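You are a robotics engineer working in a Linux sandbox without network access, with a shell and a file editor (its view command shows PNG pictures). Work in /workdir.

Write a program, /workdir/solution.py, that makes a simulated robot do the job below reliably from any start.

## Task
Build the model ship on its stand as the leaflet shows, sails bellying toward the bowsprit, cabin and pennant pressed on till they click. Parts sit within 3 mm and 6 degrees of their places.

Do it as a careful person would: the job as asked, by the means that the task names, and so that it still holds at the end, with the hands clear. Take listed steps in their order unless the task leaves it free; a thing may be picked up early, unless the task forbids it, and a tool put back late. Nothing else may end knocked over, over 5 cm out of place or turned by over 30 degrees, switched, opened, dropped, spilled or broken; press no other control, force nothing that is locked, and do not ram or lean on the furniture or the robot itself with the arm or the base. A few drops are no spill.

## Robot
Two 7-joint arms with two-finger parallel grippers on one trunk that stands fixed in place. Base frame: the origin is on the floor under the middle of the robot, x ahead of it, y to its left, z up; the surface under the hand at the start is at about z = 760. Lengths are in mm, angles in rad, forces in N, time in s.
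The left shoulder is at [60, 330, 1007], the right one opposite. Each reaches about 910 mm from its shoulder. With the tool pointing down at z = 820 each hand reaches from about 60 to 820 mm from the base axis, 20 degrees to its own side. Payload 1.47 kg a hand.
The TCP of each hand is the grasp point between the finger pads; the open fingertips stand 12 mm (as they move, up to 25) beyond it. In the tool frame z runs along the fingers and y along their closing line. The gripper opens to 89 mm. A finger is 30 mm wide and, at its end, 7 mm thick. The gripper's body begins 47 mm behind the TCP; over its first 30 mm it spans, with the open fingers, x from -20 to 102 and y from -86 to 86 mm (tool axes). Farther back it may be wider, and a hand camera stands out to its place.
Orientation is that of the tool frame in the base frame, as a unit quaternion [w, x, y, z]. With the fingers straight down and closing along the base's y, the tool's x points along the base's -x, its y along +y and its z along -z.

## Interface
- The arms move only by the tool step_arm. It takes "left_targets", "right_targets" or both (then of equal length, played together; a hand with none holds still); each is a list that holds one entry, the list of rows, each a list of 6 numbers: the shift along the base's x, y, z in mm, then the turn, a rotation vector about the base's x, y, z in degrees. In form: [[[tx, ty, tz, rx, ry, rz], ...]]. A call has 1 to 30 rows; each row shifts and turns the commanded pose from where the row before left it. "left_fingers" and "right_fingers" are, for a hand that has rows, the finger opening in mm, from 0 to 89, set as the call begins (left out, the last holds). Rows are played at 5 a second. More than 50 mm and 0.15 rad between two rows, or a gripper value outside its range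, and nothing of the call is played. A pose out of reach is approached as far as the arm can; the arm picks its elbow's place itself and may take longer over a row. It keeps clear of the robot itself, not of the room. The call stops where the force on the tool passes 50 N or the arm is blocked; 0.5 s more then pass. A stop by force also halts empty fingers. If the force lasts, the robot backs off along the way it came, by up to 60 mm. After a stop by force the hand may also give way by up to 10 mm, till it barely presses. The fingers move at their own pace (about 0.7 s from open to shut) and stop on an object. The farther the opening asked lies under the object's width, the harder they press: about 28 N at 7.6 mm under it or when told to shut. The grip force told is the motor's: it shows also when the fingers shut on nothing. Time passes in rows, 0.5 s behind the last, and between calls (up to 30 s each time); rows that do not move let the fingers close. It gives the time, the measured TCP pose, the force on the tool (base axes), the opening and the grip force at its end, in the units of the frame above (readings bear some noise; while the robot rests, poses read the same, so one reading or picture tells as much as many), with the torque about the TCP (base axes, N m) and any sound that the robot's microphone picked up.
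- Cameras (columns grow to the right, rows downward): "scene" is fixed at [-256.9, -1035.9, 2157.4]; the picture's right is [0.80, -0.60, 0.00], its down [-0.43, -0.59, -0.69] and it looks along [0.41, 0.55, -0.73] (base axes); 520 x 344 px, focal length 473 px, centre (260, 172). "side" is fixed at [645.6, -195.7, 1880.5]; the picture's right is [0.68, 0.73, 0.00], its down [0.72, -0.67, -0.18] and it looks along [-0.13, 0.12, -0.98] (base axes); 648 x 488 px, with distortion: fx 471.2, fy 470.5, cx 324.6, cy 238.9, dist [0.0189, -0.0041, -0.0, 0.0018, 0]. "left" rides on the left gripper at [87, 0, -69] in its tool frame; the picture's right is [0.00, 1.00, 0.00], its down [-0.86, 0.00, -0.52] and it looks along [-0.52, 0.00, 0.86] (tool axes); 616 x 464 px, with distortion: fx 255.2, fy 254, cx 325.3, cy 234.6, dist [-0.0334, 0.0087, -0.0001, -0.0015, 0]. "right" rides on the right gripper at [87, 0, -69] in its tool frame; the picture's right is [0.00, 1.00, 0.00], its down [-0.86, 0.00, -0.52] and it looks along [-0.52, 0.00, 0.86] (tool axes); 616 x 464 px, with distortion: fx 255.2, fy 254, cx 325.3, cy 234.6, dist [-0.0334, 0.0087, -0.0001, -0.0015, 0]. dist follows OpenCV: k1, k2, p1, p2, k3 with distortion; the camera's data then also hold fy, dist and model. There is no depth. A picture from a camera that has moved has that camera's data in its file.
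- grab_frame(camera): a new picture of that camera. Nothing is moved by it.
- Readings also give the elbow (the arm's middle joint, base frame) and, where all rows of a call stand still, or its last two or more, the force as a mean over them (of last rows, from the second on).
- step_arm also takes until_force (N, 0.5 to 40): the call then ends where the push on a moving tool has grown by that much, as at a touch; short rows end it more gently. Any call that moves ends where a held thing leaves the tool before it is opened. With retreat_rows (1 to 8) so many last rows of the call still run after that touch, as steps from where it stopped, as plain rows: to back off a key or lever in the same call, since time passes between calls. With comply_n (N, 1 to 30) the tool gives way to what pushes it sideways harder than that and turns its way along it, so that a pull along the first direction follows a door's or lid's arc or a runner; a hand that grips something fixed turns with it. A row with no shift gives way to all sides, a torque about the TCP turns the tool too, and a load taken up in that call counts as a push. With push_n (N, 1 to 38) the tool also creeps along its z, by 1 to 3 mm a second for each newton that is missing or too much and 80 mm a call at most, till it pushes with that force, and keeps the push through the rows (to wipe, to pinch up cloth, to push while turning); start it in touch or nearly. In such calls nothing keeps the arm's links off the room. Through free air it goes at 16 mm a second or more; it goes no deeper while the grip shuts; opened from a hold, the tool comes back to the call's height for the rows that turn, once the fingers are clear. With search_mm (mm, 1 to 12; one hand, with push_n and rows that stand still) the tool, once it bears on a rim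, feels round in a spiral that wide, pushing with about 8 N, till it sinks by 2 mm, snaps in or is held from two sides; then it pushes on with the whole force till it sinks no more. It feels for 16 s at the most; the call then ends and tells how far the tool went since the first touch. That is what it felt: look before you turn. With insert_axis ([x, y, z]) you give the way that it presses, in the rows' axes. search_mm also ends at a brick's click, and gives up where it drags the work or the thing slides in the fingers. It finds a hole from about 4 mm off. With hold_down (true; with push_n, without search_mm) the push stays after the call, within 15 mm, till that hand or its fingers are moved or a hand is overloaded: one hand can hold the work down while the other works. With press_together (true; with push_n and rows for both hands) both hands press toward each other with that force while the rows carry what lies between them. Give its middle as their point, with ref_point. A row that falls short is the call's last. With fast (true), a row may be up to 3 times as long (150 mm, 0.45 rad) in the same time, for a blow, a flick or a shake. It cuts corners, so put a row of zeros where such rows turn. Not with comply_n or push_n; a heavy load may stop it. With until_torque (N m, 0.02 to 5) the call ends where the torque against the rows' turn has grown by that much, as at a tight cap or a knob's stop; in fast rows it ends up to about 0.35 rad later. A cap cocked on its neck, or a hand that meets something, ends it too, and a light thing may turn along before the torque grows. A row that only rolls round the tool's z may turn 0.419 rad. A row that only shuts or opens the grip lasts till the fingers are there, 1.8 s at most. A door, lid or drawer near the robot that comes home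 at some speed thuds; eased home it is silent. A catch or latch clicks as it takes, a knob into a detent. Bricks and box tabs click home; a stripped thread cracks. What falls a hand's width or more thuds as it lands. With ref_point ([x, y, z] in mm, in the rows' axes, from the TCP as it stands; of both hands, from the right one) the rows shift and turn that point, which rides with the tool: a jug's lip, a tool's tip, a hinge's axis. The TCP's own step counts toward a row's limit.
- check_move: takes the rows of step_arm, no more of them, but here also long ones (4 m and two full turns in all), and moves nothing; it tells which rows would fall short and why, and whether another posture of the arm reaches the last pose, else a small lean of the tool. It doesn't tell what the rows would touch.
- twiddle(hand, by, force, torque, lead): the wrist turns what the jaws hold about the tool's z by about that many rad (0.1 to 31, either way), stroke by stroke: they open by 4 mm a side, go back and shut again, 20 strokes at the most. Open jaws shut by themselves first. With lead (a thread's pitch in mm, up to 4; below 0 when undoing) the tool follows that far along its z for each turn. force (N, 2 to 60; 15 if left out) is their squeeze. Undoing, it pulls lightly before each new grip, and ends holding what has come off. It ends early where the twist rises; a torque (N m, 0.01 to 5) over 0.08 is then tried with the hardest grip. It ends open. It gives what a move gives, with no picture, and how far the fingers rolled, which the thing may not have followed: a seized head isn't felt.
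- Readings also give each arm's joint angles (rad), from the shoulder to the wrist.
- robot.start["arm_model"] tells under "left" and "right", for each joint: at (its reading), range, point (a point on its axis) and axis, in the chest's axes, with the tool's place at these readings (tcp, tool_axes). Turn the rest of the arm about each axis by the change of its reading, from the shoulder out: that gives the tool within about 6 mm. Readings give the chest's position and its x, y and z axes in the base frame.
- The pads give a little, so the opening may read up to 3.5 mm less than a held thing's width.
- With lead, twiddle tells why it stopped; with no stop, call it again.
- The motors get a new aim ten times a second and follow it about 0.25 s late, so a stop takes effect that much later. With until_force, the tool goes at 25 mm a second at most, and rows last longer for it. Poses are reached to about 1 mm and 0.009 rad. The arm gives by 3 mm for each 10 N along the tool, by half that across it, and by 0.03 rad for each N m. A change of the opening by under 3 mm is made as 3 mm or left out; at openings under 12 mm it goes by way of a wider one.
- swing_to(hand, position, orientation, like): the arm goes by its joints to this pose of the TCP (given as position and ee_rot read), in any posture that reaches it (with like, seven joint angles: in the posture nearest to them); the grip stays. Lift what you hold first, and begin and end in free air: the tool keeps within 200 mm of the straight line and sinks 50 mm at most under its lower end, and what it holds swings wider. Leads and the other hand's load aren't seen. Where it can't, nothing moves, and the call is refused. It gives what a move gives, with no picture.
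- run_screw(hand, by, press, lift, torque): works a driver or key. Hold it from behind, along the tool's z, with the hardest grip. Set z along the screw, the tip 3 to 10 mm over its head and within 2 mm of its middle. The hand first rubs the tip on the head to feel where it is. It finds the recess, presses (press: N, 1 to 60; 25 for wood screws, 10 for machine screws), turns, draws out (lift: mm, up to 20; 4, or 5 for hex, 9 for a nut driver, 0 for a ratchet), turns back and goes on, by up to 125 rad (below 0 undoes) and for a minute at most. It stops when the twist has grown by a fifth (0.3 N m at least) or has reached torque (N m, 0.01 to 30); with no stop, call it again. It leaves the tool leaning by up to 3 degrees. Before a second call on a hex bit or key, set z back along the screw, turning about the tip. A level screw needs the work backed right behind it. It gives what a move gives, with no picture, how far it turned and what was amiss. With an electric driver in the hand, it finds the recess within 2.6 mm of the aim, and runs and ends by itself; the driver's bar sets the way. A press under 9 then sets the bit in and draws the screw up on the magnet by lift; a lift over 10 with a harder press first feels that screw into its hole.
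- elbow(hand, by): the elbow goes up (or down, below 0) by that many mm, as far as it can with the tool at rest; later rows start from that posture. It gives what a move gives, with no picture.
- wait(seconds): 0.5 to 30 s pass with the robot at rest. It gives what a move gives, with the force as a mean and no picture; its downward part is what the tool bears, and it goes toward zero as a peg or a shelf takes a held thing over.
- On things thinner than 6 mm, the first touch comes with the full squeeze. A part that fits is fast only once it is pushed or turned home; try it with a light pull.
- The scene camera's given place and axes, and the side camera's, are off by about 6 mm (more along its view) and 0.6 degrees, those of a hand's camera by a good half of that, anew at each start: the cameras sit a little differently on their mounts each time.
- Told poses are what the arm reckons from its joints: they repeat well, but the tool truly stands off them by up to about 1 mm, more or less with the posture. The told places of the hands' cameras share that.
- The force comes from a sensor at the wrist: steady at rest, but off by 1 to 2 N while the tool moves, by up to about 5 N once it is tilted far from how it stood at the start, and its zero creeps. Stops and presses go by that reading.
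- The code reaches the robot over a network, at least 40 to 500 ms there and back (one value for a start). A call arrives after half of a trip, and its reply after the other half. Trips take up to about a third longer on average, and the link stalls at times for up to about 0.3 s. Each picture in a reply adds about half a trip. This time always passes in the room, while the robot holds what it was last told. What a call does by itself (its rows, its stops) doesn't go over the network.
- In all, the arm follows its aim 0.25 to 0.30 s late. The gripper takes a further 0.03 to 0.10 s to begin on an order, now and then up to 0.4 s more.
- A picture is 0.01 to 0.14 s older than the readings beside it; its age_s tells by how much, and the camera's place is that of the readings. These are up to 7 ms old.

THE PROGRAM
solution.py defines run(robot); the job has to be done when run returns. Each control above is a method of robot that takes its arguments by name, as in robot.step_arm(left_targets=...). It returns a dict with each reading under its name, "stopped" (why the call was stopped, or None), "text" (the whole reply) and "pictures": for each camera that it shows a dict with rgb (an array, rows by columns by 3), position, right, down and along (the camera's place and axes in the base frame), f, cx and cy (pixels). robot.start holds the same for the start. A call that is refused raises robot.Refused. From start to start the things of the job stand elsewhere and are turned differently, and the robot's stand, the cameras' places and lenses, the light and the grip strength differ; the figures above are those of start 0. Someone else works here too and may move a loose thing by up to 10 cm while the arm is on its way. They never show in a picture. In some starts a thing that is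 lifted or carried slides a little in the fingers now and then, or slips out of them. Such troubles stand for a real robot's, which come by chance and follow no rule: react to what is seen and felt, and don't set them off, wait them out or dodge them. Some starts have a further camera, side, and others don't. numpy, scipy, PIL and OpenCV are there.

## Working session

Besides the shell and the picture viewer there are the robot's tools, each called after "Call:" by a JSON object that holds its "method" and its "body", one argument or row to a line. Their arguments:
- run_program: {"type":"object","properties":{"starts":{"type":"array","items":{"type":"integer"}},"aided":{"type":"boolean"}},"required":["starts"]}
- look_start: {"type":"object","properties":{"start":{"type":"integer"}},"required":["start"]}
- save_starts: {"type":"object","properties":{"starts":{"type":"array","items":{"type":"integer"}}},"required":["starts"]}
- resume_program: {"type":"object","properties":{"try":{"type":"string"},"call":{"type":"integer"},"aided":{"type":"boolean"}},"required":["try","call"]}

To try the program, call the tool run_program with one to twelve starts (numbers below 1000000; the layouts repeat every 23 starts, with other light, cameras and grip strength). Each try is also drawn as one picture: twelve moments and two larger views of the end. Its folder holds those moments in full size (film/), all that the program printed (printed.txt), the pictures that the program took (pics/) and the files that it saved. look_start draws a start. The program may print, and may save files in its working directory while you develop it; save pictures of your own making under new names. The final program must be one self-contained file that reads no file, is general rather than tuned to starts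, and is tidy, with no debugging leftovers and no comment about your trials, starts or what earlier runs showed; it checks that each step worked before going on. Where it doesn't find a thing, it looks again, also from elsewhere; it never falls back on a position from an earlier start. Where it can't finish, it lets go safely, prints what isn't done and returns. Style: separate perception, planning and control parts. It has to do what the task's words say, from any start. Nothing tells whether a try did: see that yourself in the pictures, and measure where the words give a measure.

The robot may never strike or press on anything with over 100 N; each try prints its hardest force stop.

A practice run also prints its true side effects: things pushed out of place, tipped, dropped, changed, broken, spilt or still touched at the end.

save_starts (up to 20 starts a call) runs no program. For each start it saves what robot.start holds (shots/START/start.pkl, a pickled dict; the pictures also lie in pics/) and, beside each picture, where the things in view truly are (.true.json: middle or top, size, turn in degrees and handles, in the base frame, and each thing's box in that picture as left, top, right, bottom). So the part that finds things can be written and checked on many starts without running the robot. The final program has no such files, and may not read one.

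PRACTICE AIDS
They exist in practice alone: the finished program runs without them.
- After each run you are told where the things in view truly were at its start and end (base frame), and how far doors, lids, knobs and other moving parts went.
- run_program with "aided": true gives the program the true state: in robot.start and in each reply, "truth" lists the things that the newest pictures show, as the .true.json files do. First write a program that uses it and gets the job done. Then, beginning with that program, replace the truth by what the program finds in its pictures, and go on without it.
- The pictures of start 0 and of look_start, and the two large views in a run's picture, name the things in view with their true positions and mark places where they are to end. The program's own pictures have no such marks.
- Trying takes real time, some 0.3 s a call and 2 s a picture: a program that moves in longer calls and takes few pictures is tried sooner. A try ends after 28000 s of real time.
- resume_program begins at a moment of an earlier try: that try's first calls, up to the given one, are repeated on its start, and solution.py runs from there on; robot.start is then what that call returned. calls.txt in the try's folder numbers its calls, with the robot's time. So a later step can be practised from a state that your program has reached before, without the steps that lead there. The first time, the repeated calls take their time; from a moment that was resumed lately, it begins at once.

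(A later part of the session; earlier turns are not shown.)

```bash
cd /workdir && cat src/d_planning.py | sed -n 1,330p
```

```text
# ======================================================================================
# Planning
# ======================================================================================

DOWN = turn(Y, 180)
SIDES = {"left": 1, "right": -1}
OTHER = {"left": "right", "right": "left"}
LEVERS = np.array([700, 700, 500, 500, 300, 400, 120])
BACK_OFF = 65.0
LIFT = 45.0
HOVER = 28.0
FREE_AIR = 24.0
MARGIN = 20.0


class Setback(Exception):
    """Something did not go as planned."""


class Refusal(Setback):
    """The robot refused a call, and nothing moved."""


class Arm:
    """An arm's kinematics, for many postures at once."""

    def __init__(self, start, hand):
        model = start["arm_model"][hand]
        chest = pose_of(np.transpose(start["chest axes"]), start["chest position"])
        self.zero = np.array(model["at"])
        self.low, self.high = np.transpose(model["range"]) + [[0.12], [-0.12]]
        self.low[3], self.high[3] = 0.55, 2.6
        self.points = carry(chest, model["point"])
        self.axes = unit(np.array(model["axis"]) @ chest[:3, :3].T)
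        self.tool = chest @ pose_of(np.transpose(model["tool_axes"]), model["tcp"])
        self.parked = self.postures(shift(400, SIDES[hand] * 560, 1120) @ DOWN)[0][0]

    def forward(self, joints):
        """The tool's poses, and the points and directions of the joints' axes."""
        angles = np.atleast_2d(joints) - self.zero
        link = np.tile(np.eye(4), (len(angles), 1, 1))
        points, axes = np.empty((2, len(angles), 7, 3))
        for index, (point, axis) in enumerate(zip(self.points, self.axes)):
            points[:, index], axes[:, index] = link[:, :3, :3] @ point + link[:, :3, 3], link[:, :3, :3] @ axis
            cross, angle = np.cross(np.eye(3), axis), angles[:, index, None, None]
            link[:, :3, :3] = link[:, :3, :3] @ (np.eye(3) + np.sin(angle) * cross + (1 - np.cos(angle)) * cross @ cross)
            link[:, :3, 3] = points[:, index] - link[:, :3, :3] @ point
        return link @ self.tool, points, axes

    def tool_at(self, joints):
        return self.forward(joints)[0][0]

    def strain(self, joints):
        """How awkward postures are, and how that changes with each joint."""
        weights = np.array([0.15, 0.05, 0.5, 0, 0.05, 0, 0])
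        over = np.maximum(joints - self.high + 0.45, 0) + np.minimum(joints - self.low - 0.45, 0)
        return (weights * joints ** 2 + 8 * over ** 2).sum(-1), weights * joints + 8 * over

    def solve(self, tools, joints, rounds=26, ease=0.2):
        """Postures near the given ones that put the tool at these poses, and whether they do."""
        tools, joints = np.reshape(tools, (-1, 4, 4)), np.array(joints, float, ndmin=2)
        for left in range(rounds, -1, -1):
            reached, points, axes = self.forward(joints)
            spin = Rotation.from_matrix(tools[:, :3, :3] @ reached[:, :3, :3].transpose(0, 2, 1)).as_rotvec()
            error = np.c_[(tools - reached)[:, :3, 3] / 300, spin]
            if not left:
                return joints, np.abs(error).max(1) < 0.003
            effect = np.concatenate([np.cross(axes, reached[:, None, :3, 3] - points) / 300, axes], 2)
            relief = -self.strain(joints)[1] * (ease if left > 6 else 0)
            system = effect.transpose(0, 2, 1) @ effect + np.eye(6) * (0.003 if left > 6 else 1e-4)
            missing = error - np.einsum("nj,njk->nk", relief, effect)
            step = relief + (effect @ np.linalg.solve(system, missing[..., None]))[..., 0]
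            joints = joints + step * np.minimum(1, 0.5 / (np.abs(step).max(1, keepdims=True) + 1e-9))
            if ease and left > 12:
                joints[:, 6] = (joints[:, 6] + np.pi) % (2 * np.pi) - np.pi
                joints[:, :6] = joints[:, :6].clip(self.low[:6], self.high[:6])
            else:
                joints = joints.clip(self.low, self.high)

    def postures(self, tools):
        """For each pose of the tool the easiest posture and its strain, which is endless out of reach."""
        tools = np.reshape(tools, (-1, 4, 4))
        wrists = carry(shift(*-self.points[0]), tools[:, :3, 3] - 200 * tools[:, :3, 2])
        seeds = np.tile([0, 0.3, 0, 1.5, 0, 1.2, 0], (3, len(tools), 1))
        seeds[..., 0] = np.arctan2(wrists[:, 1], wrists[:, 0]) * np.sign(self.axes[0, 2])
        seeds[..., 4] = np.array([0, -1.2, 1.2])[:, None]
        seeds, tools = seeds.reshape(-1, 7), np.tile(tools, (3, 1, 1))
        tool_axes = self.forward(seeds)[0][:, :3, :2]
        roll = np.einsum("nij,ni->jn", tool_axes, tools[:, :3, 0])
        seeds[:, 6] = np.arctan2(roll[1], roll[0]) * np.sign(self.axes[6] @ self.tool[:3, 2])
        joints, reached = self.solve(tools, seeds)
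        strains = np.where(reached, self.strain(joints)[0], np.inf).reshape(3, -1)
        return joints.reshape(3, -1, 7)[strains.argmin(0), np.arange(strains.shape[1])], strains.min(0)

    def follows(self, joints, tool):
        """Whether the arm gets from a posture to a nearby pose of the tool without a large change."""
        end, reached = self.solve(tool, joints, rounds=8, ease=0)
        return reached[0] and np.abs(end - joints).max() < 1.0

    def bones(self, joints):
        """The ends of the rods that stand for the arm's links."""
        return self.forward(joints)[1][0, [1, 2, 3, 4, 6]]


def gap(one, other, limit):
    """How far apart two bodies in the room are, as far as that is under the limit."""
    relative = inverse(one.pose) @ other.pose
    if np.linalg.norm(carry(relative, other.shape.centre) - one.shape.centre) > one.shape.radius + other.shape.radius + limit:
        return limit
    limit = one.shape.nearest(carry(relative, other.shape.wire), limit)
    return limit if limit <= 0 else other.shape.nearest(carry(inverse(relative), one.shape.wire), limit)


def clearance(bodies, obstacles, limit):
    for body, other in itertools.product(bodies, obstacles):
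        limit = gap(body, other, limit)
        if limit <= 0:
            break
    return limit


def backed(tool, distance):
    return tool @ shift(z=-distance)


def raised(pose, height):
    return shift(z=height) @ pose


@dataclass(eq=False)
class Grasp:
    """The tool's pose in a part's frame. A firm grasp suits putting the part on."""
    pose: np.ndarray
    width: float
    opening: float
    cost: float
    firm: bool

    def approach(self, part_pose, distances=(0, 20, 40, BACK_OFF)):
        """The open gripper on its way to the part."""
        return [Body(gripper(self.opening), backed(part_pose @ self.pose, distance)) for distance in distances]

    def suits(self, name):
        """Whether the gripper meets the part with its pads alone, and only where it is meant to."""
        part = Body(SOLIDS[name], np.eye(4))
        return (clearance(self.approach(part.pose, (0, 25)), [part], 2) > 0.8
                and gap(Body(gripper(self.width + 3), self.pose), part, 2) > 0.3)


@dataclass
class Pinch:
    """A place where a part can be gripped.

    The fingers close along a line through the point, and come from the way, pitched about that line
    by so many degrees at most. Their tips pass the point by depth. Where the part is round, both
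    directions may be spun about its upright axis. The point may be off the pads' middle by play.
    """
    point: tuple
    closing: np.ndarray
    way: np.ndarray
    width: float
    depth: float
    pitch: float
    cost: float = 0.0
    firm: bool = False
    spare: float = 14.0
    round: bool = False
    play: float = 11.0

    def grasp(self, spin, pitch, side, offset, depth, spare):
        """The grasp with the point off the pads' middle by offset, toward their leading corner."""
        closing, way = carry(turn(Z, spin), [self.closing, self.way])
        along = carry(turn(closing, pitch), way)
        axes = np.c_[np.cross(side * closing, along), side * closing, along]
        place = self.point + axes @ (offset * (-1 if axes[:, 0] @ way > 0 else 1), 0, depth - fingertip(self.width))
        cost = (self.cost + 0.06 * abs(offset) + 0.3 * (self.depth - depth) + 0.8 * min(abs(pitch) / 45, 1.5) ** 2
                + 3 * (1 - spare / self.spare))
        return Grasp(pose_of(axes, place), self.width, min(self.width + spare, OPEN), cost, self.firm and abs(pitch) <= 55)

    def usual_grasps(self):
        pitches = {sign * pitch for pitch in (0, 15, 30, 45, 60, 90, 120, 150, 180) for sign in (1, -1) if pitch <= self.pitch}
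        for spin, pitch, side in itertools.product(range(0, 180, 30) if self.round else (0,), sorted(pitches), (1, -1)):
            yield from (self.grasp(spin, pitch, side, offset, self.depth, self.spare) for offset in ((0, 8) if pitch else (0,)))

    def random_grasp(self, pose, random):
        """Any grasp here; on a round part that lies, the closing line is about level."""
        spin = random.uniform(0, 180) * self.round
        if self.round and lean(pose) > 40:
            spin = np.degrees(np.arctan2(pose[2, 1], pose[2, 0]) - np.arctan2(*self.closing[1::-1])) + random.normal(90, 3)
        return self.grasp(spin, random.uniform(-1, 1) * self.pitch, random.choice((1, -1)), random.uniform(-1, 1) * self.play,
                          random.uniform(0.55, 1) * self.depth, random.choice((self.spare, 6)))


def pinches_of(name):
    if name == "stand":
        yield Pinch((0, 0, 10), Y, -Z, 84, 6, 30, firm=True)
        yield Pinch((0, 0, 9), Z, Y, 18.6, 25, 180, 3)
    elif name == "hull":
        for x in (-10, -70, 50):
            yield Pinch((x, 0, 37), Y, -Z, 55, 16, 180, abs(x + 10) / 30, firm=x == -10, spare=18)
            yield Pinch((x + 30, 0, 22), Z, Y, 44.5, 8, 180, 2 + abs(x + 10) / 30, spare=24)
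    elif name == "cabin":
        for closing, width in ((Y, 44.7), (X, 47.1)):
            yield Pinch((0, 0, 21), closing, -Z, width, 13, 180, firm=True, spare=18)
            yield Pinch((0, 0, 4), closing, Z, width - 3, 5, 45, 2, spare=18)
        for way in (X, Y, -X, -Y):
            yield Pinch(13 * (Z - way), Z, way, 25.9, 5, 45, 2)
    elif name == "bowsprit":
        spar = unit(np.array([0.92, 0, 0.38]))
        yield Pinch((1, 0, 10), Y, -Z, 17.7, 6.5, 180, firm=True)
        yield Pinch((-4, 0, 8), Z, Y, 16.5, 5, 180, 2)
        yield Pinch((42, 0, 22.3), Y, -spar, 4.4, 5, 180, 3)
        yield Pinch((42, 0, 22.3), np.cross(spar, Y), -spar, 4.4, 5, 180, 3)
    elif name == "pennant":
        yield Pinch((0, 0, 7.5), Y, -Z, 14.8, 5.5, 180, firm=True, spare=12, round=True)
        yield Pinch((0, 0, 3), Y, Z, 14.8, 5, 45, 1, spare=12, round=True)
        yield Pinch((0, 0, 30), Y, -Z, 3.2, 7, 180, 2.5, firm=True, spare=12)
    else:
        for depth, pitch, cost in ((10, 15, 0), (7.5, 120, 0.2)):
            yield Pinch((0, 0, MAST_HEIGHTS[name] - 9), Y, -Z, 16, depth, pitch, cost, firm=True, spare=12, round=True)
        for way in [carry(turn(Z, BRACE + roll), X) for roll in range(0, 360, 15)]:
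            yield Pinch((0, 0, 32.4), np.cross(Z, way), unit(way + 0.6 * Z), 7.6, 0, 0, play=2)
            yield Pinch((0, 0, 20.5), np.cross(Z, way), way, 7.6, 7, 0, 2.5, play=1)
        for closing in (X, Y):
            yield Pinch((0, 0, -10), closing, Z, 10.1, 8, 120, 2)
        yield Pinch((0, 0, 1.4), Y, Z, 24.1, 6, 120, 3, round=True)
        for yard, _, _ in SAILS[name][:2]:
            yield Pinch((0, 0, yard - 21), carry(turn(Z, BRACE), Y), carry(turn(Z, BRACE), X), 7.2, 3, 0, 3.5)


@lru_cache(maxsize=None)
def grasps_of(name):
    return [grasp for pinch in pinches_of(name) for grasp in pinch.usual_grasps() if grasp.suits(name)]


def layings_of(name):
    """The attitudes in which a part can be laid down, with their drawbacks."""
    if name in MAST_HOLES:
        return [(turn(Y, pitch) @ turn(Z, spin - BRACE), abs(pitch - 90) / 5 + spin / 90) for pitch in (90, 68) for spin in (0, 180)]
    tumbled = [face for face in FACES[1:] if np.ptp(carry(face, SHAPES[name].corners)[:, 2]) < 62]
    return [(UPRIGHT, 0)] + [(face, 3) for face in tumbled]


def goals_of(name, goal):
    return [goal, goal @ turn(Z, 180)] if name == "cabin" else [goal]


def ship_up_to(name, berth):
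    """The poses of the parts before this one on a ship at the berth, and this part's own."""
    poses = {"stand": berth}
    for other in ORDER[1:ORDER.index(name) + 1]:
        poses[other] = poses[BASES[other]] @ SEATS[other]
    return poses, poses.pop(name)


def pokes(point):
    """Poses of the shut gripper in which its lowest corner is just over a point."""
    tips = gripper(0).corners
    for spin, pitch, roll in itertools.product(range(0, 360, 45), (0, 15, 30, 45), (0, -20, 20)):
        attitude = turn(Z, spin) @ turn(Y, pitch) @ turn(X, roll) @ DOWN
        for tool in (attitude, attitude @ turn(Z, 180)) if pitch else (attitude,):
            corners = carry(tool, tips)
            touching = corners[corners[:, 2] < corners[:, 2].min() + 0.5].mean(0)
            yield Grasp(shift(*point + 2 * Z - touching) @ tool, 0, 0, pitch / 45 + abs(roll) / 20, False)


@dataclass
class Option:
    """A way for a hand to have a part that is at a given pose."""
    hand: str
    grasp: Grasp
    joints: np.ndarray
    cost: float


@dataclass
class Meeting:
    """A handover: the giver's tool pose and posture, and how the other hand takes the part."""
    tool: np.ndarray
    joints: np.ndarray
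    taking: Option


@dataclass
class Plan:
    """How to fetch a part: by which picking, and with which handover if it needs one."""
    cost: float = np.inf
    picking: Option = None
    meeting: Meeting = None


class Planner:
    """Chooses grasps, places and paths from what the scene holds and where the arms are."""

    def __init__(self, start, scene, rig):
        self.arms = {hand: Arm(start, hand) for hand in HANDS}
        self.scene, self.rig = scene, rig
        self.random, self.tried = np.random.default_rng(0), []

    # ---- clearances

    def obstacles(self, *but):
        return self.scene.fixtures + self.scene.resting(*but)

    def hand_bodies(self, hand, tool, *but):
        """A hand as it is now, with its load, at a pose of the tool."""
        loads = [Body(body.shape, tool @ body.pose) for body in self.scene.others(*but) if body.hand == hand]
        return [Body(gripper(self.rig.opening(hand)), tool)] + loads

    def links(self, hand, joints):
        bones = self.arms[hand].bones(joints)
        column = rod(bones[0] - 400 * Z, bones[0] + 70 * Z, 95)
        return Body(obstacle(column, *[rod(start, end, 55) for start, end in zip(bones, bones[1:])]), np.eye(4))

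    def surroundings(self, hand, *but):
        """All that a hand must keep clear of: the room, and the other arm with its load."""
        other = OTHER[hand]
        return self.obstacles(*but) + self.hand_bodies(other, self.rig.tool(other), *but) + [self.links(other, self.rig.joints(other))]

    def arm_clearance(self, hand, joints, obstacles, limit):
        bones = self.arms[hand].bones(joints)
        spots = np.linspace(bones[:-1], bones[1:], 7).reshape(-1, 3)
        return min(body.shape.nearest(carry(inverse(body.pose), spots), limit + 55) for body in obstacles) - 55

    def room_at(self, hand, joints, obstacles, limit):
        """How much room a hand, its load and its arm have in a posture. The load is kept back from the table's edge."""
        bodies = self.hand_bodies(hand, self.arms[hand].tool_at(joints))
        for load in bodies[1:]:
```

```bash
cd /workdir && cat src/d_planning.py | sed -n 330,640p; cat src/e_control.py
```

```text
        for load in bodies[1:]:
            limit = min(limit, max(carry(load.pose, load.shape.centre)[0] - self.scene.front - 15, 5))
        return clearance(bodies, obstacles, self.arm_clearance(hand, joints, obstacles, limit))

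    def can_slide(self, hand, tool, margin):
        """Whether a hand can go straight to a nearby pose, with a margin or no less room than it has."""
        start, obstacles = self.rig.tool(hand), self.surroundings(hand)
        rooms = [clearance(self.hand_bodies(hand, blend(start, tool, share)), obstacles, margin)
                 for share in np.linspace(0, 1, 6)]
        return min(rooms) >= min(margin, rooms[0] - 0.5) and self.arms[hand].follows(self.rig.joints(hand), tool)

    # ---- paths

    def way_out(self, hand, joints):
        """A posture in free air from which the tool can go straight to where it is in this posture."""
        arm, obstacles = self.arms[hand], self.surroundings(hand)
        tool, room = arm.tool_at(joints), self.room_at(hand, joints, obstacles, FREE_AIR)
        if room >= FREE_AIR:
            return joints
        ways = [Z, -tool[:3, 2]] + [unit(carry(turn(Z, angle), X) + rise * Z) for rise in (1, 0.1) for angle in range(0, 360, 30)]
        best = (room, joints)
        for way in ways:
            posture, least = joints, room
            for distance in range(10, 140, 10):
                (posture,), (reached,) = arm.solve(shift(*way * distance) @ tool, posture, rounds=3, ease=0)
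                ahead = self.room_at(hand, posture, obstacles, FREE_AIR)
                least = min(least, ahead)
                if not reached or least < min(room - 1, 10):
                    break
                merit = ahead + (least - room) - distance / 50 + 10 * (ahead >= FREE_AIR)
                best = max(best, (merit, posture), key=lambda pair: pair[0])
                if ahead >= FREE_AIR:
                    break
        return best[1]

    def waypoints(self, hand, start, goal):
        """Random postures about the way between two postures, ever farther from it."""
        arm, random = self.arms[hand], self.random
        for spread in (1, 1.5, 2, 2, 3, 3, 3, 4, 4, 4):
            seeds = start + (goal - start) * random.uniform(-0.3, 1.3, (50, 1)).clip(0, 1)
            tools = arm.forward(seeds)[0]
            tools[:, :3, 3] += random.uniform((-45, -45, -5), (45, 45, 80), (len(seeds), 3)) * spread
            tools[:, :3, :3] = Rotation.from_rotvec(random.normal(size=(len(seeds), 3)) * 0.12 * spread).as_matrix() @ tools[:, :3, :3]
            yield from arm.solve(tools, seeds, rounds=12, ease=0)[0]

    def path(self, hand, goal):
        """Postures to pass on the way to a posture, such that the joints can go straight between them."""
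        start, obstacles = self.rig.joints(hand), self.surroundings(hand)
        ends = [(end, self.room_at(hand, end, obstacles, MARGIN)) for end in (start, goal)]
        if ends[1][1] <= 0:
            raise Setback("there is no room for the hand where it should go")

        def progress(one, other):
            """The share of the straight way between two postures that is free."""
            length, along, free = np.abs(other - one) @ LEVERS + 1, 0.0, 0.0
            while free < length:
                joints = one + (other - one) * along / length
                room = self.room_at(hand, joints, obstacles, 70)
                if room < min([MARGIN] + [least - 2 + 0.06 * np.abs(joints - end) @ LEVERS for end, least in ends]):
                    break
                free, along = along, min(along + max(room, 12), length)
            return free / length

        def grow(tree, target):
            """Extends a tree of routes toward a posture; gives the new route and whether it gets there."""
            route = min(tree, key=lambda route: np.linalg.norm((route[-1] - target) * LEVERS))
            share = progress(route[-1], target)
            if share > 0.1:
                tree.append(route := route + [route[-1] + (target - route[-1]) * (1 if share == 1 else 0.8 * share)])
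            return route, share == 1

        trees, routes = ([[start]], [[goal]]), []
        for index, waypoint in enumerate(itertools.chain([goal], self.waypoints(hand, start, goal))):
            one, _ = grow(trees[index % 2], waypoint)
            other, met = grow(trees[1 - index % 2], one[-1])
            if met:
                route, short = (one + other[-2::-1])[::-1 if index % 2 else 1], [0]
                while short[-1] < len(route) - 1:
                    short.append(next(far for far in range(len(route) - 1, short[-1], -1)
                                      if far == short[-1] + 1 or progress(route[short[-1]], route[far]) == 1))
                routes.append(np.array(route)[short])
                if len(short) == 2 or len(routes) > 5:
                    break
        if not routes:
            raise Setback("there is no free path")
        return min(routes, key=lambda route: (np.abs(np.diff(route, axis=0)) @ LEVERS + 60).sum())[1:]

    def parking(self, hand):
        """A posture out of the other arm's way."""
        x = self.scene.front + 110 if self.scene.load(hand) else 400
        tools = [shift(x, SIDES[hand] * y, z) @ turn(Z, yaw) @ DOWN for yaw in (0, 180, 90, -90)
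                 for y, z in ((480, 1060), (560, 1120))]
        joints, strains = self.arms[hand].postures(tools)
        costs = strains + 0.3 * np.abs(joints - self.rig.joints(hand)).sum(1)
        return joints[min(range(len(tools)), key=lambda i: (self.room_at(hand, joints[i], self.obstacles(), 30) < 30, costs[i]))]

    def vantage(self, hand, point, distance, taken):
        """A posture from which a free hand's camera sees a point, from another side than the taken views."""
        seat, obstacles = self.rig.cameras[hand].seat, self.surroundings(hand)
        tilt = np.degrees(np.arcsin(seat[2, 2]))
        stands = box(np.arange(0, 360, 30) + self.random.uniform(0, 30), (45, 60, 75), (1, 1.3, 1.7))
        tools = np.array([shift(*point) @ turn(Z, yaw) @ turn(Y, slope - tilt - 8) @ DOWN
                          @ shift(*-carry(seat @ turn(X, 8), farther * distance * Z)) for yaw, slope, farther in stands])
        joints, costs = self.arms[hand].postures(tools)
        eyes = tools[:, :3] @ seat[:, 3]
        costs += 0.1 * np.abs(joints - self.rig.joints(hand)).sum(1) + self.random.uniform(0, 0.3, len(costs)) + 8 * stands[:, 2]
        for view in taken:
            costs += 8 * np.maximum(unit(eyes - point) @ unit(view.eye()[:3, 3] - point) - 0.7, 0) / 0.3
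        for index in np.argsort(costs)[:np.isfinite(costs).sum()]:
            if self.room_at(hand, joints[index], obstacles, 25) >= 25:
                return joints[index]
        return None

    # ---- grasps

    @staticmethod
    def from_above(pose, grasps):
        """The grasps that come down on a part at this pose, and stay over the table."""
        tools = [pose @ grasp.pose for grasp in grasps]
        return [grasp for grasp, tool in zip(grasps, tools)
                if tool[2, 2] < -0.3 and carry(tool, gripper(grasp.opening).corners)[:, 2].min() > TABLE + 1]

    def options(self, pose, grasps, obstacles, height, hands=HANDS):
        """The ways to have a part at a pose, and to take it from there or set it there from a height."""
        grasps = self.from_above(pose, grasps)
        if not grasps:
            return []
        tools = np.array([pose @ grasp.pose for grasp in grasps])
        rooms, found = {}, []
        for hand in hands:
            arm, parked = self.arms[hand], self.links(OTHER[hand], self.arms[OTHER[hand]].parked)
            joints, strains = arm.postures(tools)
            for other_tools in (backed(tools, BACK_OFF), raised(tools, height)):
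                others, reached = arm.solve(other_tools, joints, rounds=8, ease=0)
                strains = np.where(reached, np.maximum(strains, arm.strain(others)[0]), np.inf)
            for index in np.flatnonzero(strains < 4):
                grasp, tool = grasps[index], tools[index]
                if index not in rooms:
                    shut = [Body(gripper(grasp.width + 2), raised(tool, up)) for up in np.linspace(0, height, 4)]
                    rooms[index] = clearance(grasp.approach(pose) + shut, obstacles, 10)
                if (rooms[index] > 0.8 and clearance(grasp.approach(pose, (0, BACK_OFF)), [parked], MARGIN) >= MARGIN
                        and self.arm_clearance(hand, joints[index], obstacles + [parked], MARGIN) >= MARGIN):
                    tried = sum(close(tool, other, 15, 25) for other in self.tried)
                    cost = grasp.cost + strains[index] + 2 * (1 + tool[2, 2]) + 0.15 * (10 - rooms[index]) + 4 * tried
                    found.append(Option(hand, grasp, joints[index], cost))
        return sorted(found, key=lambda option: option.cost)

    def mountings(self, name, goal, grasps, hands=HANDS):
        return self.options(goal, [grasp for grasp in grasps if grasp.firm], self.obstacles(name), DEPTHS[name] + HOVER, hands)

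    def pickings(self, name, tries=0):
        """The ways to pick a part up with its usual grasps, and with so many random ones."""
        pose, pinches = self.scene.parts[name].pose, list(pinches_of(name))
        extra = self.from_above(pose, [pinches[index % len(pinches)].random_grasp(pose, self.random) for index in range(tries)])
        return self.options(pose, grasps_of(name) + [grasp for grasp in extra if grasp.suits(name)], self.obstacles(name), LIFT)

    def pokings(self, hand, name, point):
        """The ways for a hand to press on a point of a part, well clear of the other arm."""
        pose, obstacles = self.scene.parts[name].pose, self.surroundings(hand)
        options = self.options(pose, list(pokes(np.array(point))), obstacles, 30, [hand])
        return sorted(options, key=lambda option: option.cost - 0.1 * clearance(option.grasp.approach(pose), obstacles[-3:], 30))

    def fetching(self, name, goal, efforts=(0, 3000)):
        """The best plan to bring a resting part to its goal."""
        plans = [Plan()]
        for tries in efforts:
            pickings = self.pickings(name, tries)
            plans += [Plan(picking.cost + mounting.cost, picking) for end in goals_of(name, goal)
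                      for mounting in self.mountings(name, end, dict.fromkeys(picking.grasp for picking in pickings))
                      for picking in pickings if picking.grasp is mounting.grasp and picking.hand == mounting.hand]
            if not any(plan.cost < 5 for plan in plans):
                plans.append(self.handover(name, goal, pickings))
            if any(plan.cost < 7 for plan in plans):
                break
        return min(plans, key=lambda plan: plan.cost)

    def handover(self, name, goal, holdings):
        """The plan with the best of the holdings from which the other hand can take the part to its goal."""
        mountings = self.mountings(name, goal, grasps_of(name))
        pairs = [(holding, mounting) for holding in holdings for mounting in mountings
                 if holding.hand != mounting.hand and holding.grasp.pose[:3, 2] @ mounting.grasp.pose[:3, 2] < 0.6]
        tries = 0
        for holding, mounting in sorted(pairs, key=lambda pair: pair[0].cost + pair[1].cost)[:3000]:
            giver, taker = holding.grasp.approach(np.eye(4)), mounting.grasp.approach(np.eye(4))
            if clearance(giver[:1], taker, 4) < 4 or clearance(giver[1:], taker[:1], 4) < 4:
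                continue
            if meeting := self.meeting(name, holding, mounting, goal):
                return Plan(holding.cost + mounting.cost + 3, holding, meeting)
            if (tries := tries + 1) > 8:
                break
        return Plan()

    def meeting(self, name, giving, taking, goal):
        """Where two hands can both have a part, low over the table."""
        ways = [option.grasp.pose[:3, 2] for option in (giving, taking)]
        toward = unit(ways[0] - ways[1]) * -SIDES[giving.hand]
        up = unit(-ways[0] - ways[1] + 0.01 * giving.grasp.pose[:3, 0])
        up = unit(up - (up @ toward) * toward)
        level = pose_of(np.array([np.cross(toward, up), toward, up])) @ shift(*-SHAPES[name].centre)
        random, front = self.random, self.scene.front
        middle = self.scene.centre
        poses = np.array([shift(*random.uniform((front + 70, middle - 330, 850), (self.scene.back - 60, middle + 330, 990)))
                          @ turn(Z, random.normal() * 25) @ turn(Y, random.uniform(-50, 10)) @ turn(X, random.normal() * 15) @ level
                          for _ in range(400)])
        (giver_joints, giver_strains), (taker_joints, taker_strains) = (
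            self.arms[option.hand].postures(poses @ option.grasp.pose) for option in (giving, taking))
        middles = poses[:, :3] @ np.r_[SHAPES[name].centre, 1]
        over_ship = np.linalg.norm((middles - self.scene.parts["stand"].pose[:3, 3])[:, :2] / (150, 260), axis=1) < 1
        near_edge = np.maximum(front + 130 - middles[:, 0], 0) / 40
        ends = self.arms[giving.hand].tool_at(giving.joints), goal
        travel = sum(np.linalg.norm((middles - end[:3, 3])[:, :2], axis=1) for end in ends)
        costs = giver_strains + taker_strains + (middles[:, 2] - TABLE) / 60 + near_edge + 3 * over_ship + travel / 250
        obstacles = self.obstacles(name)
        for index in np.argsort(costs)[:min(80, np.isfinite(costs).sum())]:
            pose = poses[index]
            hands = [option.grasp.approach(pose, (0, 1.3 * BACK_OFF)) for option in (giving, taking)]
            if (clearance(hands[0] + hands[1] + [Body(SHAPES[name], pose)], obstacles, 30) >= 30
                    and self.arm_clearance(giving.hand, giver_joints[index], obstacles + hands[1], 30) >= 30
                    and self.arm_clearance(taking.hand, taker_joints[index],
                                           obstacles + hands[0] + [self.links(giving.hand, giver_joints[index])], 30) >= 30
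                    and self.arms[giving.hand].follows(giver_joints[index], hands[0][1].pose)
                    and self.arms[taking.hand].follows(taker_joints[index], hands[1][1].pose)):
                return Meeting(pose @ giving.grasp.pose, giver_joints[index], replace(taking, joints=taker_joints[index]))
        return None

    # ---- places

    def covers(self, name):
        """The loose parts that lie on a part."""
        part = self.scene.parts[name]

        def caught(lower, upper):
            return -sum(gap(Body(lower.shape, raised(lower.pose, height)), upper, 2) for height in (10, 16, 24, 34, LIFT))

        return [other for other in self.scene.loose(name)
                if caught(part, self.scene.parts[other]) > max(caught(self.scene.parts[other], part), -8)]

    def intruders(self, berth):
        """The loose parts that lie in the room that the ship needs."""
        return [name for name in self.scene.loose("stand") if gap(Body(SHIP_ROOM, berth), self.scene.parts[name], 3) < 3]

    def cornered(self, berth):
        """The loose parts that the growing ship would keep the hands from."""
        def effort(name, tries):
            return min([option.cost for option in self.pickings(name, tries)], default=np.inf)

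        found = []
        for name in self.scene.loose("stand"):
            with self.scene.supposing(ship_up_to(name, berth)[0]):
                later = effort(name, 0)
                later = effort(name, 3000) if later > 6 else later
            if later > 6 and effort(name, 3000) < later - 3:
                found.append(name)
        return found

    def berth(self):
        """A pose for the stand between the boards, where both arms reach the ship and parts lie clear of it."""
        poses = np.array([shift(x, y, TABLE) @ turn(Z, -90) for x in self.scene.front + np.arange(60, 180, 20)
                          for y in self.scene.centre + np.arange(-60, 61, 10)])
        tops = [raised(poses, 310) @ turn(Z, yaw) @ turn(X, pitch) @ DOWN for yaw, pitch in ((0, 15), (180, -15))]
        strains = [np.minimum(*(self.arms[hand].postures(top)[1] for top in tops)).clip(0, 4) for hand in HANDS]
        fits = np.array([clearance([Body(SHAPES["stand"], pose)], self.scene.fixtures[1:], 8) for pose in poses])
        room = np.array([clearance([Body(SHIP_ROOM, pose)], self.scene.resting("stand"), 50) for pose in poses])
        return poses[np.argmin(strains[0] + 0.5 * strains[1] + 0.04 * (50 - room) + 20 * (room < 5) + 20 * (8 - fits))]

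    def laybys(self, name, held, berth):
        """The easiest ways for a hand to lay a part down as it has it: their costs, options and poses."""
        shape, scene, random, ways = SHAPES[name], self.scene, self.random, []
        room = Body(SHIP_ROOM, berth)
        obstacles = scene.fixtures[3:] + scene.resting(name) + [room] * (name != "stand")
        region = (scene.front + 5, scene.centre - 550), (scene.back, scene.centre + 520)
        for attitude, drawback in layings_of(name):
            if not self.from_above(raised(attitude, 2 * TABLE), [held.grasp]):
                continue
            poses = np.array([shift(*random.uniform(*region)) @ turn(Z, random.uniform(-180, 180)) @ attitude for _ in range(600)])
            points = shape.corners @ poses[:, :3, :3].transpose(0, 2, 1) + poses[:, None, :3, 3]
            grounds = scene.ground(points)
            poses[:, 2, 3] += grounds.max(1) - points[..., 2].min(1)
            strains = self.arms[held.hand].postures(poses @ held.grasp.pose)[1]
            costs = drawback + 2 * (np.ptp(grounds, axis=1) > 0) - np.minimum(points[..., 0].min(1) - scene.front, 50) / 25
            for index in np.flatnonzero((strains < 2) & within(points, region).all(1))[:50]:
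                body = Body(shape, poses[index])
                if (near := clearance([body], obstacles, 40)) > 5:
                    cost = costs[index] - near / 20 - clearance([body], obstacles[-1:], 100) / 50
                    ways += [(cost + option.cost, option, body.pose)
                             for option in self.options(body.pose, [held.grasp], self.obstacles(name), HOVER, [held.hand])]
        return sorted(ways, key=lambda way: way[0])[:6]

    def layby(self, name, held, berth):
        """How and where to lay a part down, so that it can be fetched from there when it is due."""
        before, goal = ship_up_to(name, berth)

        def total(way):
            with self.scene.supposing({**before, name: way[2]}):
                return way[0] + min(self.fetching(name, goal, [0]).cost, 50)

        ways = self.laybys(name, held, berth)
        if not ways:
            raise Setback(f"there is no spot for the {name}")
        return min(ways, key=total)[1:]

    def relay(self, name, berth):
        """A picking after which a part can be laid down elsewhere."""
        for picking in self.pickings(name, 3000)[:8]:
            if self.laybys(name, picking, berth):
                return picking
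        raise Setback(f"there is no way to move the {name}")


SHIP_ROOM = obstacle(box(100, 42, (0, 20)), box(18, 72, (0, 60)), box((-125, 150), 45, (30, 300)))


# ======================================================================================
# Control
# ======================================================================================

STILL = np.zeros(6)


class Rig:
    """The robot's controls, its latest readings, and the poses that its hands were last told."""

    def __init__(self, robot):
        self.robot, self.readings = robot, dict(robot.start)
        self.cameras = {hand: Camera(hand, robot.start["pictures"][hand], self.tool(hand)) for hand in HANDS}
        self.aims = {hand: self.tool(hand) for hand in HANDS}
        self.clicks = 0

    def call(self, control, **arguments):
        try:
            reply = getattr(self.robot, control)(**arguments)
        except self.robot.Refused as refusal:
            raise Refusal(f"{control} was refused: {refusal}") from None
        self.readings.update(reply)
        self.clicks += any(sound in str(reply.get("heard")) for sound in ("snap", "click"))
        return reply

    def tool(self, hand):
        axes = Rotation.from_quat(np.roll(self.readings[f"{hand}_ee_rot"], -1)).as_matrix()
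        return pose_of(axes, self.readings[f"{hand}_position"])

    def joints(self, hand):
        return np.array(self.readings[f"{hand}_joint angles"])

    def opening(self, hand):
        return self.readings[f"{hand}_gripper_width"]

    def force(self, hand):
        return np.array(self.readings[f"{hand}_force"])

    def view(self, hand):
        """A picture, taken once the arm has come to rest."""
        self.call("wait", seconds=0.5)
        rgb = self.call("grab_frame", camera=hand)["pictures"][hand]["rgb"]
        return View(self.cameras[hand], rgb, {h: self.tool(h) for h in HANDS}, {h: self.opening(h) for h in HANDS})

    def step(self, hand, step, count=1, **options):
        """Plays rows that each make this step (mm and rad); tells why it was stopped, if it was."""
        rows = [np.r_[step[:3], np.degrees(step[3:])].tolist()] * count
        stopped = self.call("step_arm", **{f"{hand}_targets": [rows]}, **options)["stopped"]
        aim = self.aims[hand]
        if stopped and "until_force" in options and "as was asked" in stopped:
            count = (self.tool(hand) - aim)[:3, 3] @ step[:3] / (step[:3] @ step[:3])
        elif stopped or "push_n" in options:
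            aim, count = self.tool(hand), 0
        self.aims[hand] = motion(step * count, aim[:3, 3]) @ aim
        return stopped

    def fingers(self, hand, opening):
        self.step(hand, STILL, **{f"{hand}_fingers": float(opening)})

    def swing(self, hand, tool, joints):
        orientation = np.roll(Rotation.from_matrix(tool[:3, :3]).as_quat(), 1)
        stopped = self.call("swing_to", hand=hand, position=tool[:3, 3].tolist(), orientation=orientation.tolist(),
                            like=joints.tolist())["stopped"]
        self.aims[hand] = self.tool(hand) if stopped else tool
        if stopped:
            raise Setback(stopped)

    def line(self, hand, tool, pace, **options):
        """Goes straight to a pose at so many mm a row; tells why it was stopped, if it was."""
        step = step_between(self.aims[hand], tool)
        count = int(max(np.linalg.norm(step[:3]) / pace, np.linalg.norm(step[3:]) / min(0.1, pace / 100))) + 1
        for done in range(0, count, 30):
            stopped = self.step(hand, step / count, min(30, count - done), **options)
            if stopped:
                return stopped
        return None

    def slide(self, hand, tool, pace=20.0, near=0.1):
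        """Goes straight to a pose through free air, unless it is that near already."""
        if close(self.aims[hand], tool, near, near / 3):
            return
        for _ in range(2):
            stopped = self.line(hand, tool, pace)
            if stopped:
                raise Setback(stopped)
            if close(self.tool(hand), tool, 3.5, 1.5):
                return
            self.aims[hand] = self.tool(hand)
        raise Setback("the arm fell short")

    def touch(self, hand, tool, force, pace=1.5):
        """Goes slowly toward a pose till it meets something; tells how far it stayed short."""
        stopped = self.line(hand, tool, pace, until_force=float(force))
        if stopped and "as was asked" not in stopped:
            raise Setback(stopped)
        return gap_between(self.tool(hand), tool)[0]

    def press(self, hand, force, lowest, free, stride=1.5):
        """Presses straight down till there is a click or this force, or the tool sinks to the lowest height.

        free is the force that the hand reads when it touches nothing. The arm would also push
        sideways as it bends, so it is steered to where that push is nil.
        """
        clicks = self.clicks
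        for _ in range(int(force / stride) + 4):
            push = self.force(hand) - free
            if self.clicks > clicks or push[2] > force or self.tool(hand)[2, 3] < lowest:
                break
            stopped = self.step(hand, np.r_[np.clip(0.15 * push[:2], -1, 1), -stride, 0, 0, 0] / 2, 2)
            if stopped:
                raise Setback(stopped)
        return self.clicks > clicks
```

```bash
cd /workdir && cat dev_tail.py mkres.py rs.py lg.sh tr.py mock.py
```

```text
# ---------------------------------------------------------------- development only
import time as _time, pickle as _pickle, traceback as _tb, builtins as _b
np.set_printoptions(precision=1, suppress=True, linewidth=200)
_CAP=950; PATIENCE=6
_LOG=[]; _FITS=[]; _VIEWS=[]; _N=[0]; _T=[0.0]; _DEPTH=[0]; _TRUTH={}; _STATES={}; _B=[None]; _START={}
def _log(*a): _LOG.append('%3d %5.0f '%(_N[0],_T[0])+' '*_DEPTH[0]+' '.join(str(x) for x in a))
def print(*a): _log('PRINT',*a); _b.print(*a)
_call=Rig.call
def _c(self,control,**k):
    _N[0]+=1
    if _N[0]>_CAP: raise SystemExit('call cap')
    try: r=_call(self,control,**k)
    except Setback as e: _log('REFUSED',e); raise
    _T[0]=r.get('time',_T[0])
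    for t in r.get('truth') or []: _TRUTH.setdefault(_N[0],{})[t['name']]=t
    if control not in('grab_frame','wait') or 'heard' in r:
        h=k.get('hand') or ('left' if 'left_targets' in k else 'right' if 'right_targets' in k else None)
        extra={a:b for a,b in k.items() if 'targets' not in a and a not in('hand','position','orientation','like')}
        odd={a:b for a,b in r.items() if not a.startswith(('left','right','chest','stopped')) and a not in('time','text','stopped','pictures','truth')}
        hs=[h] if h else HANDS
        _log('.',control[:5],*[x for h in hs for x in(h[0].upper(),np.array(self.readings[h+'_position']),'F',self.force(h),'w',self.opening(h))],extra or '',odd or '',(r['stopped'] or '').replace('the force on the tool changed by as much as was asked','TOUCH')[15:70],
             'q off %.2f'%abs(self.joints(h)-k['like']).max() if control=='swing_to' and abs(self.joints(h)-k['like']).max()>0.1 else '')
    return r
Rig.call=_c
_vi=View.__init__
def _v(self,camera,rgb,tools,openings):
    _vi(self,camera,rgb,tools,openings); self.index=len(_VIEWS)
    _VIEWS.append(dict(png=cv2.imencode('.png',rgb[:,:,::-1])[1],hand=self.hand,tools=tools,openings=openings,call=_N[0]))
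View.__init__=_v
def _dump(parts): return {n:(b.pose.copy(),b.hand) for n,b in parts.items()}
def _cams(): return {h:(c.error,c.gain,None) for h,c in _B[0].rig.cameras.items()}
_Q=[]
_ex=examine
def examine(*a,**k):
    r=_ex(*a,**k); _Q.append(r); return r
def _see(name):
    f=getattr(Scene,name)
    def g(self,*a,**k):
        views=next(x for x in a if isinstance(x,list)); before=_dump(self.parts); t=_time.process_time(); _Q.clear(); built=list(self.built); r=f(self,*a,**k); after=_dump(self.parts)
        names=[x for x in a if isinstance(x,str)] or (['stand'] if name=='locate_ship' else [])
        if name=='measure': names=list(r); after.update({n:(s.body.pose.copy(),s.body.hand) for n,s in r.items()}); q=' '.join('q%.2f/%d'%(s.share,s.count) for s in r.values()); names=names+['stand']
        elif name=='sight':
            q='q0 %.2f best %.2f/%d n%d'%(_Q[0].share if _Q else 0,r.share,r.count,len(_Q))
            if r.body: after[names[0]]=(r.body.pose.copy(),None)
        elif _Q: s=best_of(_Q); q='q0 %.2f best %.2f/%d n%d'%(_Q[0].share,s.share,s.count,len(_Q))
        else: q=''
        if name=='review_mast' and len(_Q)<2: return r
        _FITS.append(dict(views=[v.index for v in views],before=before,after=after,names=names,built=built,strays=[v.stray for v in views],cams=_cams(),call=_N[0],kind=name))
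        d=['%s %s'%(n,step_between(before[n][0],after[n][0])*[1,1,1,57,57,57] if n in before and n in after and before[n][1]==after[n][1] else (_show(after[n][0]),round(lean(after[n][0]))) if n in after else None) for n in names]
        _log('FIT%d'%(len(_FITS)-1),name,'v%s'%str([v.index for v in views]).replace(' ',''),r if name.startswith(('loc','tra')) else '',q,*d,'%.0fs'%(_time.process_time()-t) if _time.process_time()-t>2 else ''); return r
    setattr(Scene,name,g)
for _n in 'sight locate_ship track measure review_mast'.split(): _see(_n)
_ju=Scene.judge
def _j(self,name,views):
    r=_ju(self,name,views); F=_FITS[-1]['after']; _log('JUDGE',name,r,'off seat',step_between(np.eye(4),inverse(F[BASES[name]][0]@SEATS[name])@F[name][0])*[1,1,1,57,57,57]); return r
Scene.judge=_j
def _show(x):
    if isinstance(x,Option): return '<%s w%.0f at%s z%s y%s c%.1f>'%(x.hand,x.grasp.width,x.grasp.pose[:3,3].round(),x.grasp.pose[:3,2],x.grasp.pose[:3,1],x.cost)
    if isinstance(x,np.ndarray) and x.shape==(4,4): return '%s h%.0f'%(x[:3,3].round(),heading(x))
    return x if isinstance(x,(str,int,float)) else ''
def _trace(cls,name):
    f=getattr(cls,name)
    def g(self,*a,**k):
        if cls is Planner:
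            t=_time.process_time(); r=f(self,*a,**k)
            if _time.process_time()-t>2: _log(name,_show(a[0]),'%.0fs'%(_time.process_time()-t))
            return r
        _B[0]=self; sc=self.scene
        _log(name.upper(),*[_show(x) for x in a]); _DEPTH[0]+=1
        _STATES.setdefault(_N[0],dict(step=name,parts=_dump(sc.parts),lost=dict(sc.lost),built=list(sc.built),boards=[b.pose for b in sc.boards],back=sc.back,berth=self.berth,
             grasps={n:vars(x).copy() for n,x in self.grasps.items()},cams=_cams(),readings={k:x for k,x in self.rig.readings.items() if k not in('pictures','truth','text')},tried=list(self.planner.tried),
             book=[self.clicked.copy(),self.presses.copy(),self.misses.copy(),self.moves.copy()]))
        try: return f(self,*a,**k)
        except Setback as e:
            if not hasattr(e,'seen'): e.seen=1; _log('RAISED',e,[x.name for x in _tb.extract_tb(e.__traceback__)][1:])
            raise
        finally: _DEPTH[0]-=1
    setattr(cls,name,g)
for _n in 'survey take set_down put_on place_stand line_up insert release find look_at find_ship recover poke make_fast inspect lay_aside unblock finish straighten'.split(): _trace(Builder,_n)
for _n in 'fetching handover path layby relay cornered'.split(): _trace(Planner,_n)
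_run=run
def run(robot):
    _START.update({k:v for k,v in robot.start.items() if k!='pictures'},pictures={h:robot.start['pictures'][h] for h in HANDS} if set(HANDS)<=set(robot.start.get('pictures') or {}) else {})
    try: _run(robot)
    except BaseException: _log(_tb.format_exc()); _b.print(_tb.format_exc()[-600:])
    finally:
        _log('cpu %.0f'%_time.process_time(),'MB',__import__('resource').getrusage(0).ru_maxrss//1000)
        open('log.txt','w').write('\n'.join(_LOG)+'\n'); _pickle.dump(dict(fits=_FITS,views=_VIEWS,truth=_TRUTH,states=_STATES,start=_START),open('dev.pkl','wb'))
"mkres.py RUN START CALL [extra.py]: solution.py that takes up a dev run's state at a call (for resume_program)"
import sys,pickle,glob,base64,zlib,os
D=pickle.load(open(glob.glob(f'/workdir/runs/{sys.argv[1]}_start{sys.argv[2]}/dev.pkl')[0],'rb')); c=int(sys.argv[3]); S=D['states'][c]; print(S['step'])
blob=base64.b64encode(zlib.compress(pickle.dumps((D['start'],S)))).decode()
open('res.py','w').write('''
import base64 as _b64, zlib as _z
_ST,_S=_pickle.loads(_z.decompress(_b64.b64decode("%s")))
def _hook(b): pass
def _run(robot):
    now=dict(robot.start); _START.clear(); _START.update(_ST); _N[0]=%d
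    class R:
        start=_ST
        def __getattr__(s,n): return getattr(robot,n)
    b=Builder(R()); _B[0]=b; b.rig.readings.update(_S['readings']); b.rig.readings.update(now); b.rig.aims={h:b.rig.tool(h) for h in HANDS}
    sc=b.scene; sc.furnish([Body(SHAPES['board'],P) for P in _S['boards']],_S['back']); b.berth=_S['berth']; sc.built=list(_S['built']); sc.lost=dict(_S['lost'])
    sc.parts.update({n:Body(SHAPES[n],P,h) for n,(P,h) in _S['parts'].items()}); b.planner.tried=list(_S['tried']); b.clicked,b.presses,b.misses,b.moves=_S['book'][:4]
    b.grasps={(n if n in HANDS else sc.parts[n].hand if n in sc.parts else None):Grasp(**g) for n,g in _S['grasps'].items()}
    for h,c in _S['cams'].items(): cam=b.rig.cameras[h]; cam.error,cam.gain=c[:2]
    b.survey=lambda: _hook(b); b.build()
_CAP=%d
'''%(blob,c,c+500))
os.system('./build.sh dev_tail.py res.py '+' '.join(sys.argv[4:]))
"restores a dev run's state for offline planning"
from dv import *
import mock
def restore(r,s,call=None,D=None):
    D=D or devrun(r,s); k=max(c for c in D['states'] if call is None or c<=call); S=D['states'][k]
    rob=mock.MockRobot(0); rob.start=D['start']; rob.arms={h:Arm(rob.start,h) for h in HANDS}
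    b=Builder(rob); b.rig.readings.update(S['readings']); b.rig.aims={h:b.rig.tool(h) for h in HANDS}
    rob.q={h:b.rig.joints(h) for h in HANDS}; rob.w={h:b.rig.opening(h) for h in HANDS}
    sc=b.scene; sc.furnish([Body(SHAPES['board'],P) for P in S['boards']],S['back']); b.berth=S['berth']; sc.built=list(S['built']); sc.lost=dict(S['lost'])
    sc.parts.update(bodies(S['parts'])); b.grasps={n:Grasp(**g) for n,g in S['grasps'].items()}; b.planner.tried=list(S['tried']); b.clicked,b.presses,b.misses,b.moves=S['book']
    for h,c in S['cams'].items(): cam=b.rig.cameras[h]; cam.error,cam.gain,cam.certainty=c
    print('state',k,S['step']); return b,D
def show(o): return '<%s w%.0f at%s z%s y%s c%.1f>'%(o.hand,o.grasp.width,o.grasp.pose[:3,3].round(),o.grasp.pose[:3,2],o.grasp.pose[:3,1],o.cost)
#!/bin/bash
# lg.sh run start from to [all]
f=$(ls runs/$1_start$2/log.txt)
if [ -z "$5" ]; then awk -v a=$3 -v b=$4 '$1>=a && $1<=b' $f | grep -v -E '^ *[0-9]+ +[0-9]+ +\. ' | cut -c1-230; else awk -v a=$3 -v b=$4 '$1>=a && $1<=b' $f | cut -c1-200; fi
"tr.py RUN START name [from to]: changes in the truth"
import sys,pickle,glob
D=pickle.load(open(glob.glob(f'/workdir/runs/{sys.argv[1]}_start{sys.argv[2]}/dev.pkl')[0],'rb'))
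T=D['truth']; a,b=(int(sys.argv[4]),int(sys.argv[5])) if len(sys.argv)>4 else (0,9999); last={}
for c in sorted(T):
    for n,t in T[c].items():
        if any(w in n for w in sys.argv[3].split(',')) and a<=c<=b:
            s=' '.join(str(v) for k,v in t.items() if k not in('name','box','size'))
            if last.get(n)!=s: print(c,n,s)
            last[n]=s
"offline test of planning: kinematic robot, perfect perception"
from lib import *
import sys, traceback, lib
from multiprocessing import Pool
class MockRobot:
    class Refused(Exception): pass
    def __init__(s,n):
        s.start=pickle.load(open(f'shots/{n}/start.pkl','rb')); s.arms={h:Arm(s.start,h) for h in HANDS}
        s.q={h:np.array(s.start[h+'_joint angles']) for h in HANDS}; s.w={h:89. for h in HANDS}; s.calls=0; s.width=0
        for a in s.arms.values(): a.low[6]=-3.3; a.high[6]=3.3; a.low[3]=0.3; a.high[3]=2.9
    def reply(s):
        r=dict(stopped=None,text='',time=0); s.calls+=1
        for h in HANDS:
            T=s.arms[h].forward(s.q[h])[0][0]
            r.update({h+'_position':T[:3,3],h+'_ee_rot':np.roll(Rotation.from_matrix(T[:3,:3]).as_quat(),1),h+'_joint angles':s.q[h],h+'_gripper_width':s.w[h],h+'_force':[0,0,0]})
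        return r
    def swing_to(s,hand,position,orientation,like): s.q[hand]=np.array(like); return s.reply()
    def wait(s,seconds): return s.reply()
    def step_arm(s,**k):
        for h in HANDS:
            if h+'_fingers' in k: s.w[h]=k[h+'_fingers'] or s.width
            if h+'_targets' in k:
                T=s.arms[h].forward(s.q[h])[0][0]
                for row in k[h+'_targets'][0]:
                    T=motion(np.r_[row[:3],np.radians(row[3:])],T[:3,3])@T; s.q[h]=s.arms[h].solve(T,s.q[h],rounds=4,ease=0)[0][0]
        return s.reply()
def layout(n): return pickle.load(open(f'v/scene{n%23}.pkl','rb'))
class FakeView:
    def __init__(s,rig,h): s.e=rig.tool(h)@rig.cameras[h].seat
    def eye(s): return s.e
class MockScene(Scene):
    def locate(s,*a,**k): return True
    locate_ship=review=track=align=judge=locate
    def sight(s,n,*a): return Sighting(s.parts[n],1,100)
class MockBuilder(Builder):
    def __init__(s,r): super().__init__(r); s.scene=s.planner.scene=MockScene(); s.rig.view=lambda h:FakeView(s.rig,h); s.rig.press=s.press; s.rig.touch=s.touch
    def press(s,*a): s.rig.clicks+=1
    def touch(s,h,T,f,p):
        up={0.8:6,1.0:10}.get(p,0); s.rig.slide(h,raised(T,up)); return up
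    def survey(s):
        L=layout(s.n); sc=s.scene; sc.furnish([Body(SHAPES['board'],P) for P in L['boards']],L['back'])
        sc.parts.update({k:Body(SHAPES[k],P) for k,P in L['parts'].items()})
        for h in HANDS: s.rig.slide(h,shift(*SURVEY[h][-1])@DOWN,45)
    def take(s,name,o):
        T=s.planner.arms[o.hand].forward(o.joints)[0][0]; g=s.scene.parts[name].hand
        s.note+=' %s:%s%.1f'%(name[:2] if not g else '>',o.hand[0].upper(),o.cost)+('w%.1f'%o.grasp.width if 'mast' in name and not g else '')+('@%d,%d,%d'%tuple(T[:3,3]) if g else ''); return super().take(name,o)
    def grip(s,name,h,g,T): s.rig.robot.width=g.width; super().grip(name,h,g,T); s.rig.robot.width=0
    def line_up(s,name,o): s.note+='/%.1f'%o.cost; return super().line_up(name,o)
    def lay_aside(s,name,*a): s.note+=' ASIDE('; super().lay_aside(name,*a); s.note+=')'
def one(n):
    r=MockRobot(n%23); b=MockBuilder(r); b.n=n; b.note=''; t=time.time()
    def pr(x):
        tb=sys.exc_info()[2]; b.note+=' ['+x[:60]+(str([f.name for f in traceback.extract_tb(tb)][3:]) if tb else '')+']'
    lib.print=pr; lib.PATIENCE=3
    try: b.build()
    except Exception as e: b.note+=' CRASH '+traceback.format_exc()[-500:]
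    return '%d %s%s %d calls %.0fs'%(n,None if b.berth is None else b.berth[:2,3].round(),b.note.replace('The ship is built.','OK'),r.calls,time.time()-t)
if __name__=='__main__':
    for o in Pool(2).imap(one,[int(a) for a in sys.argv[1:]] or range(23)): print(o,flush=True)
```

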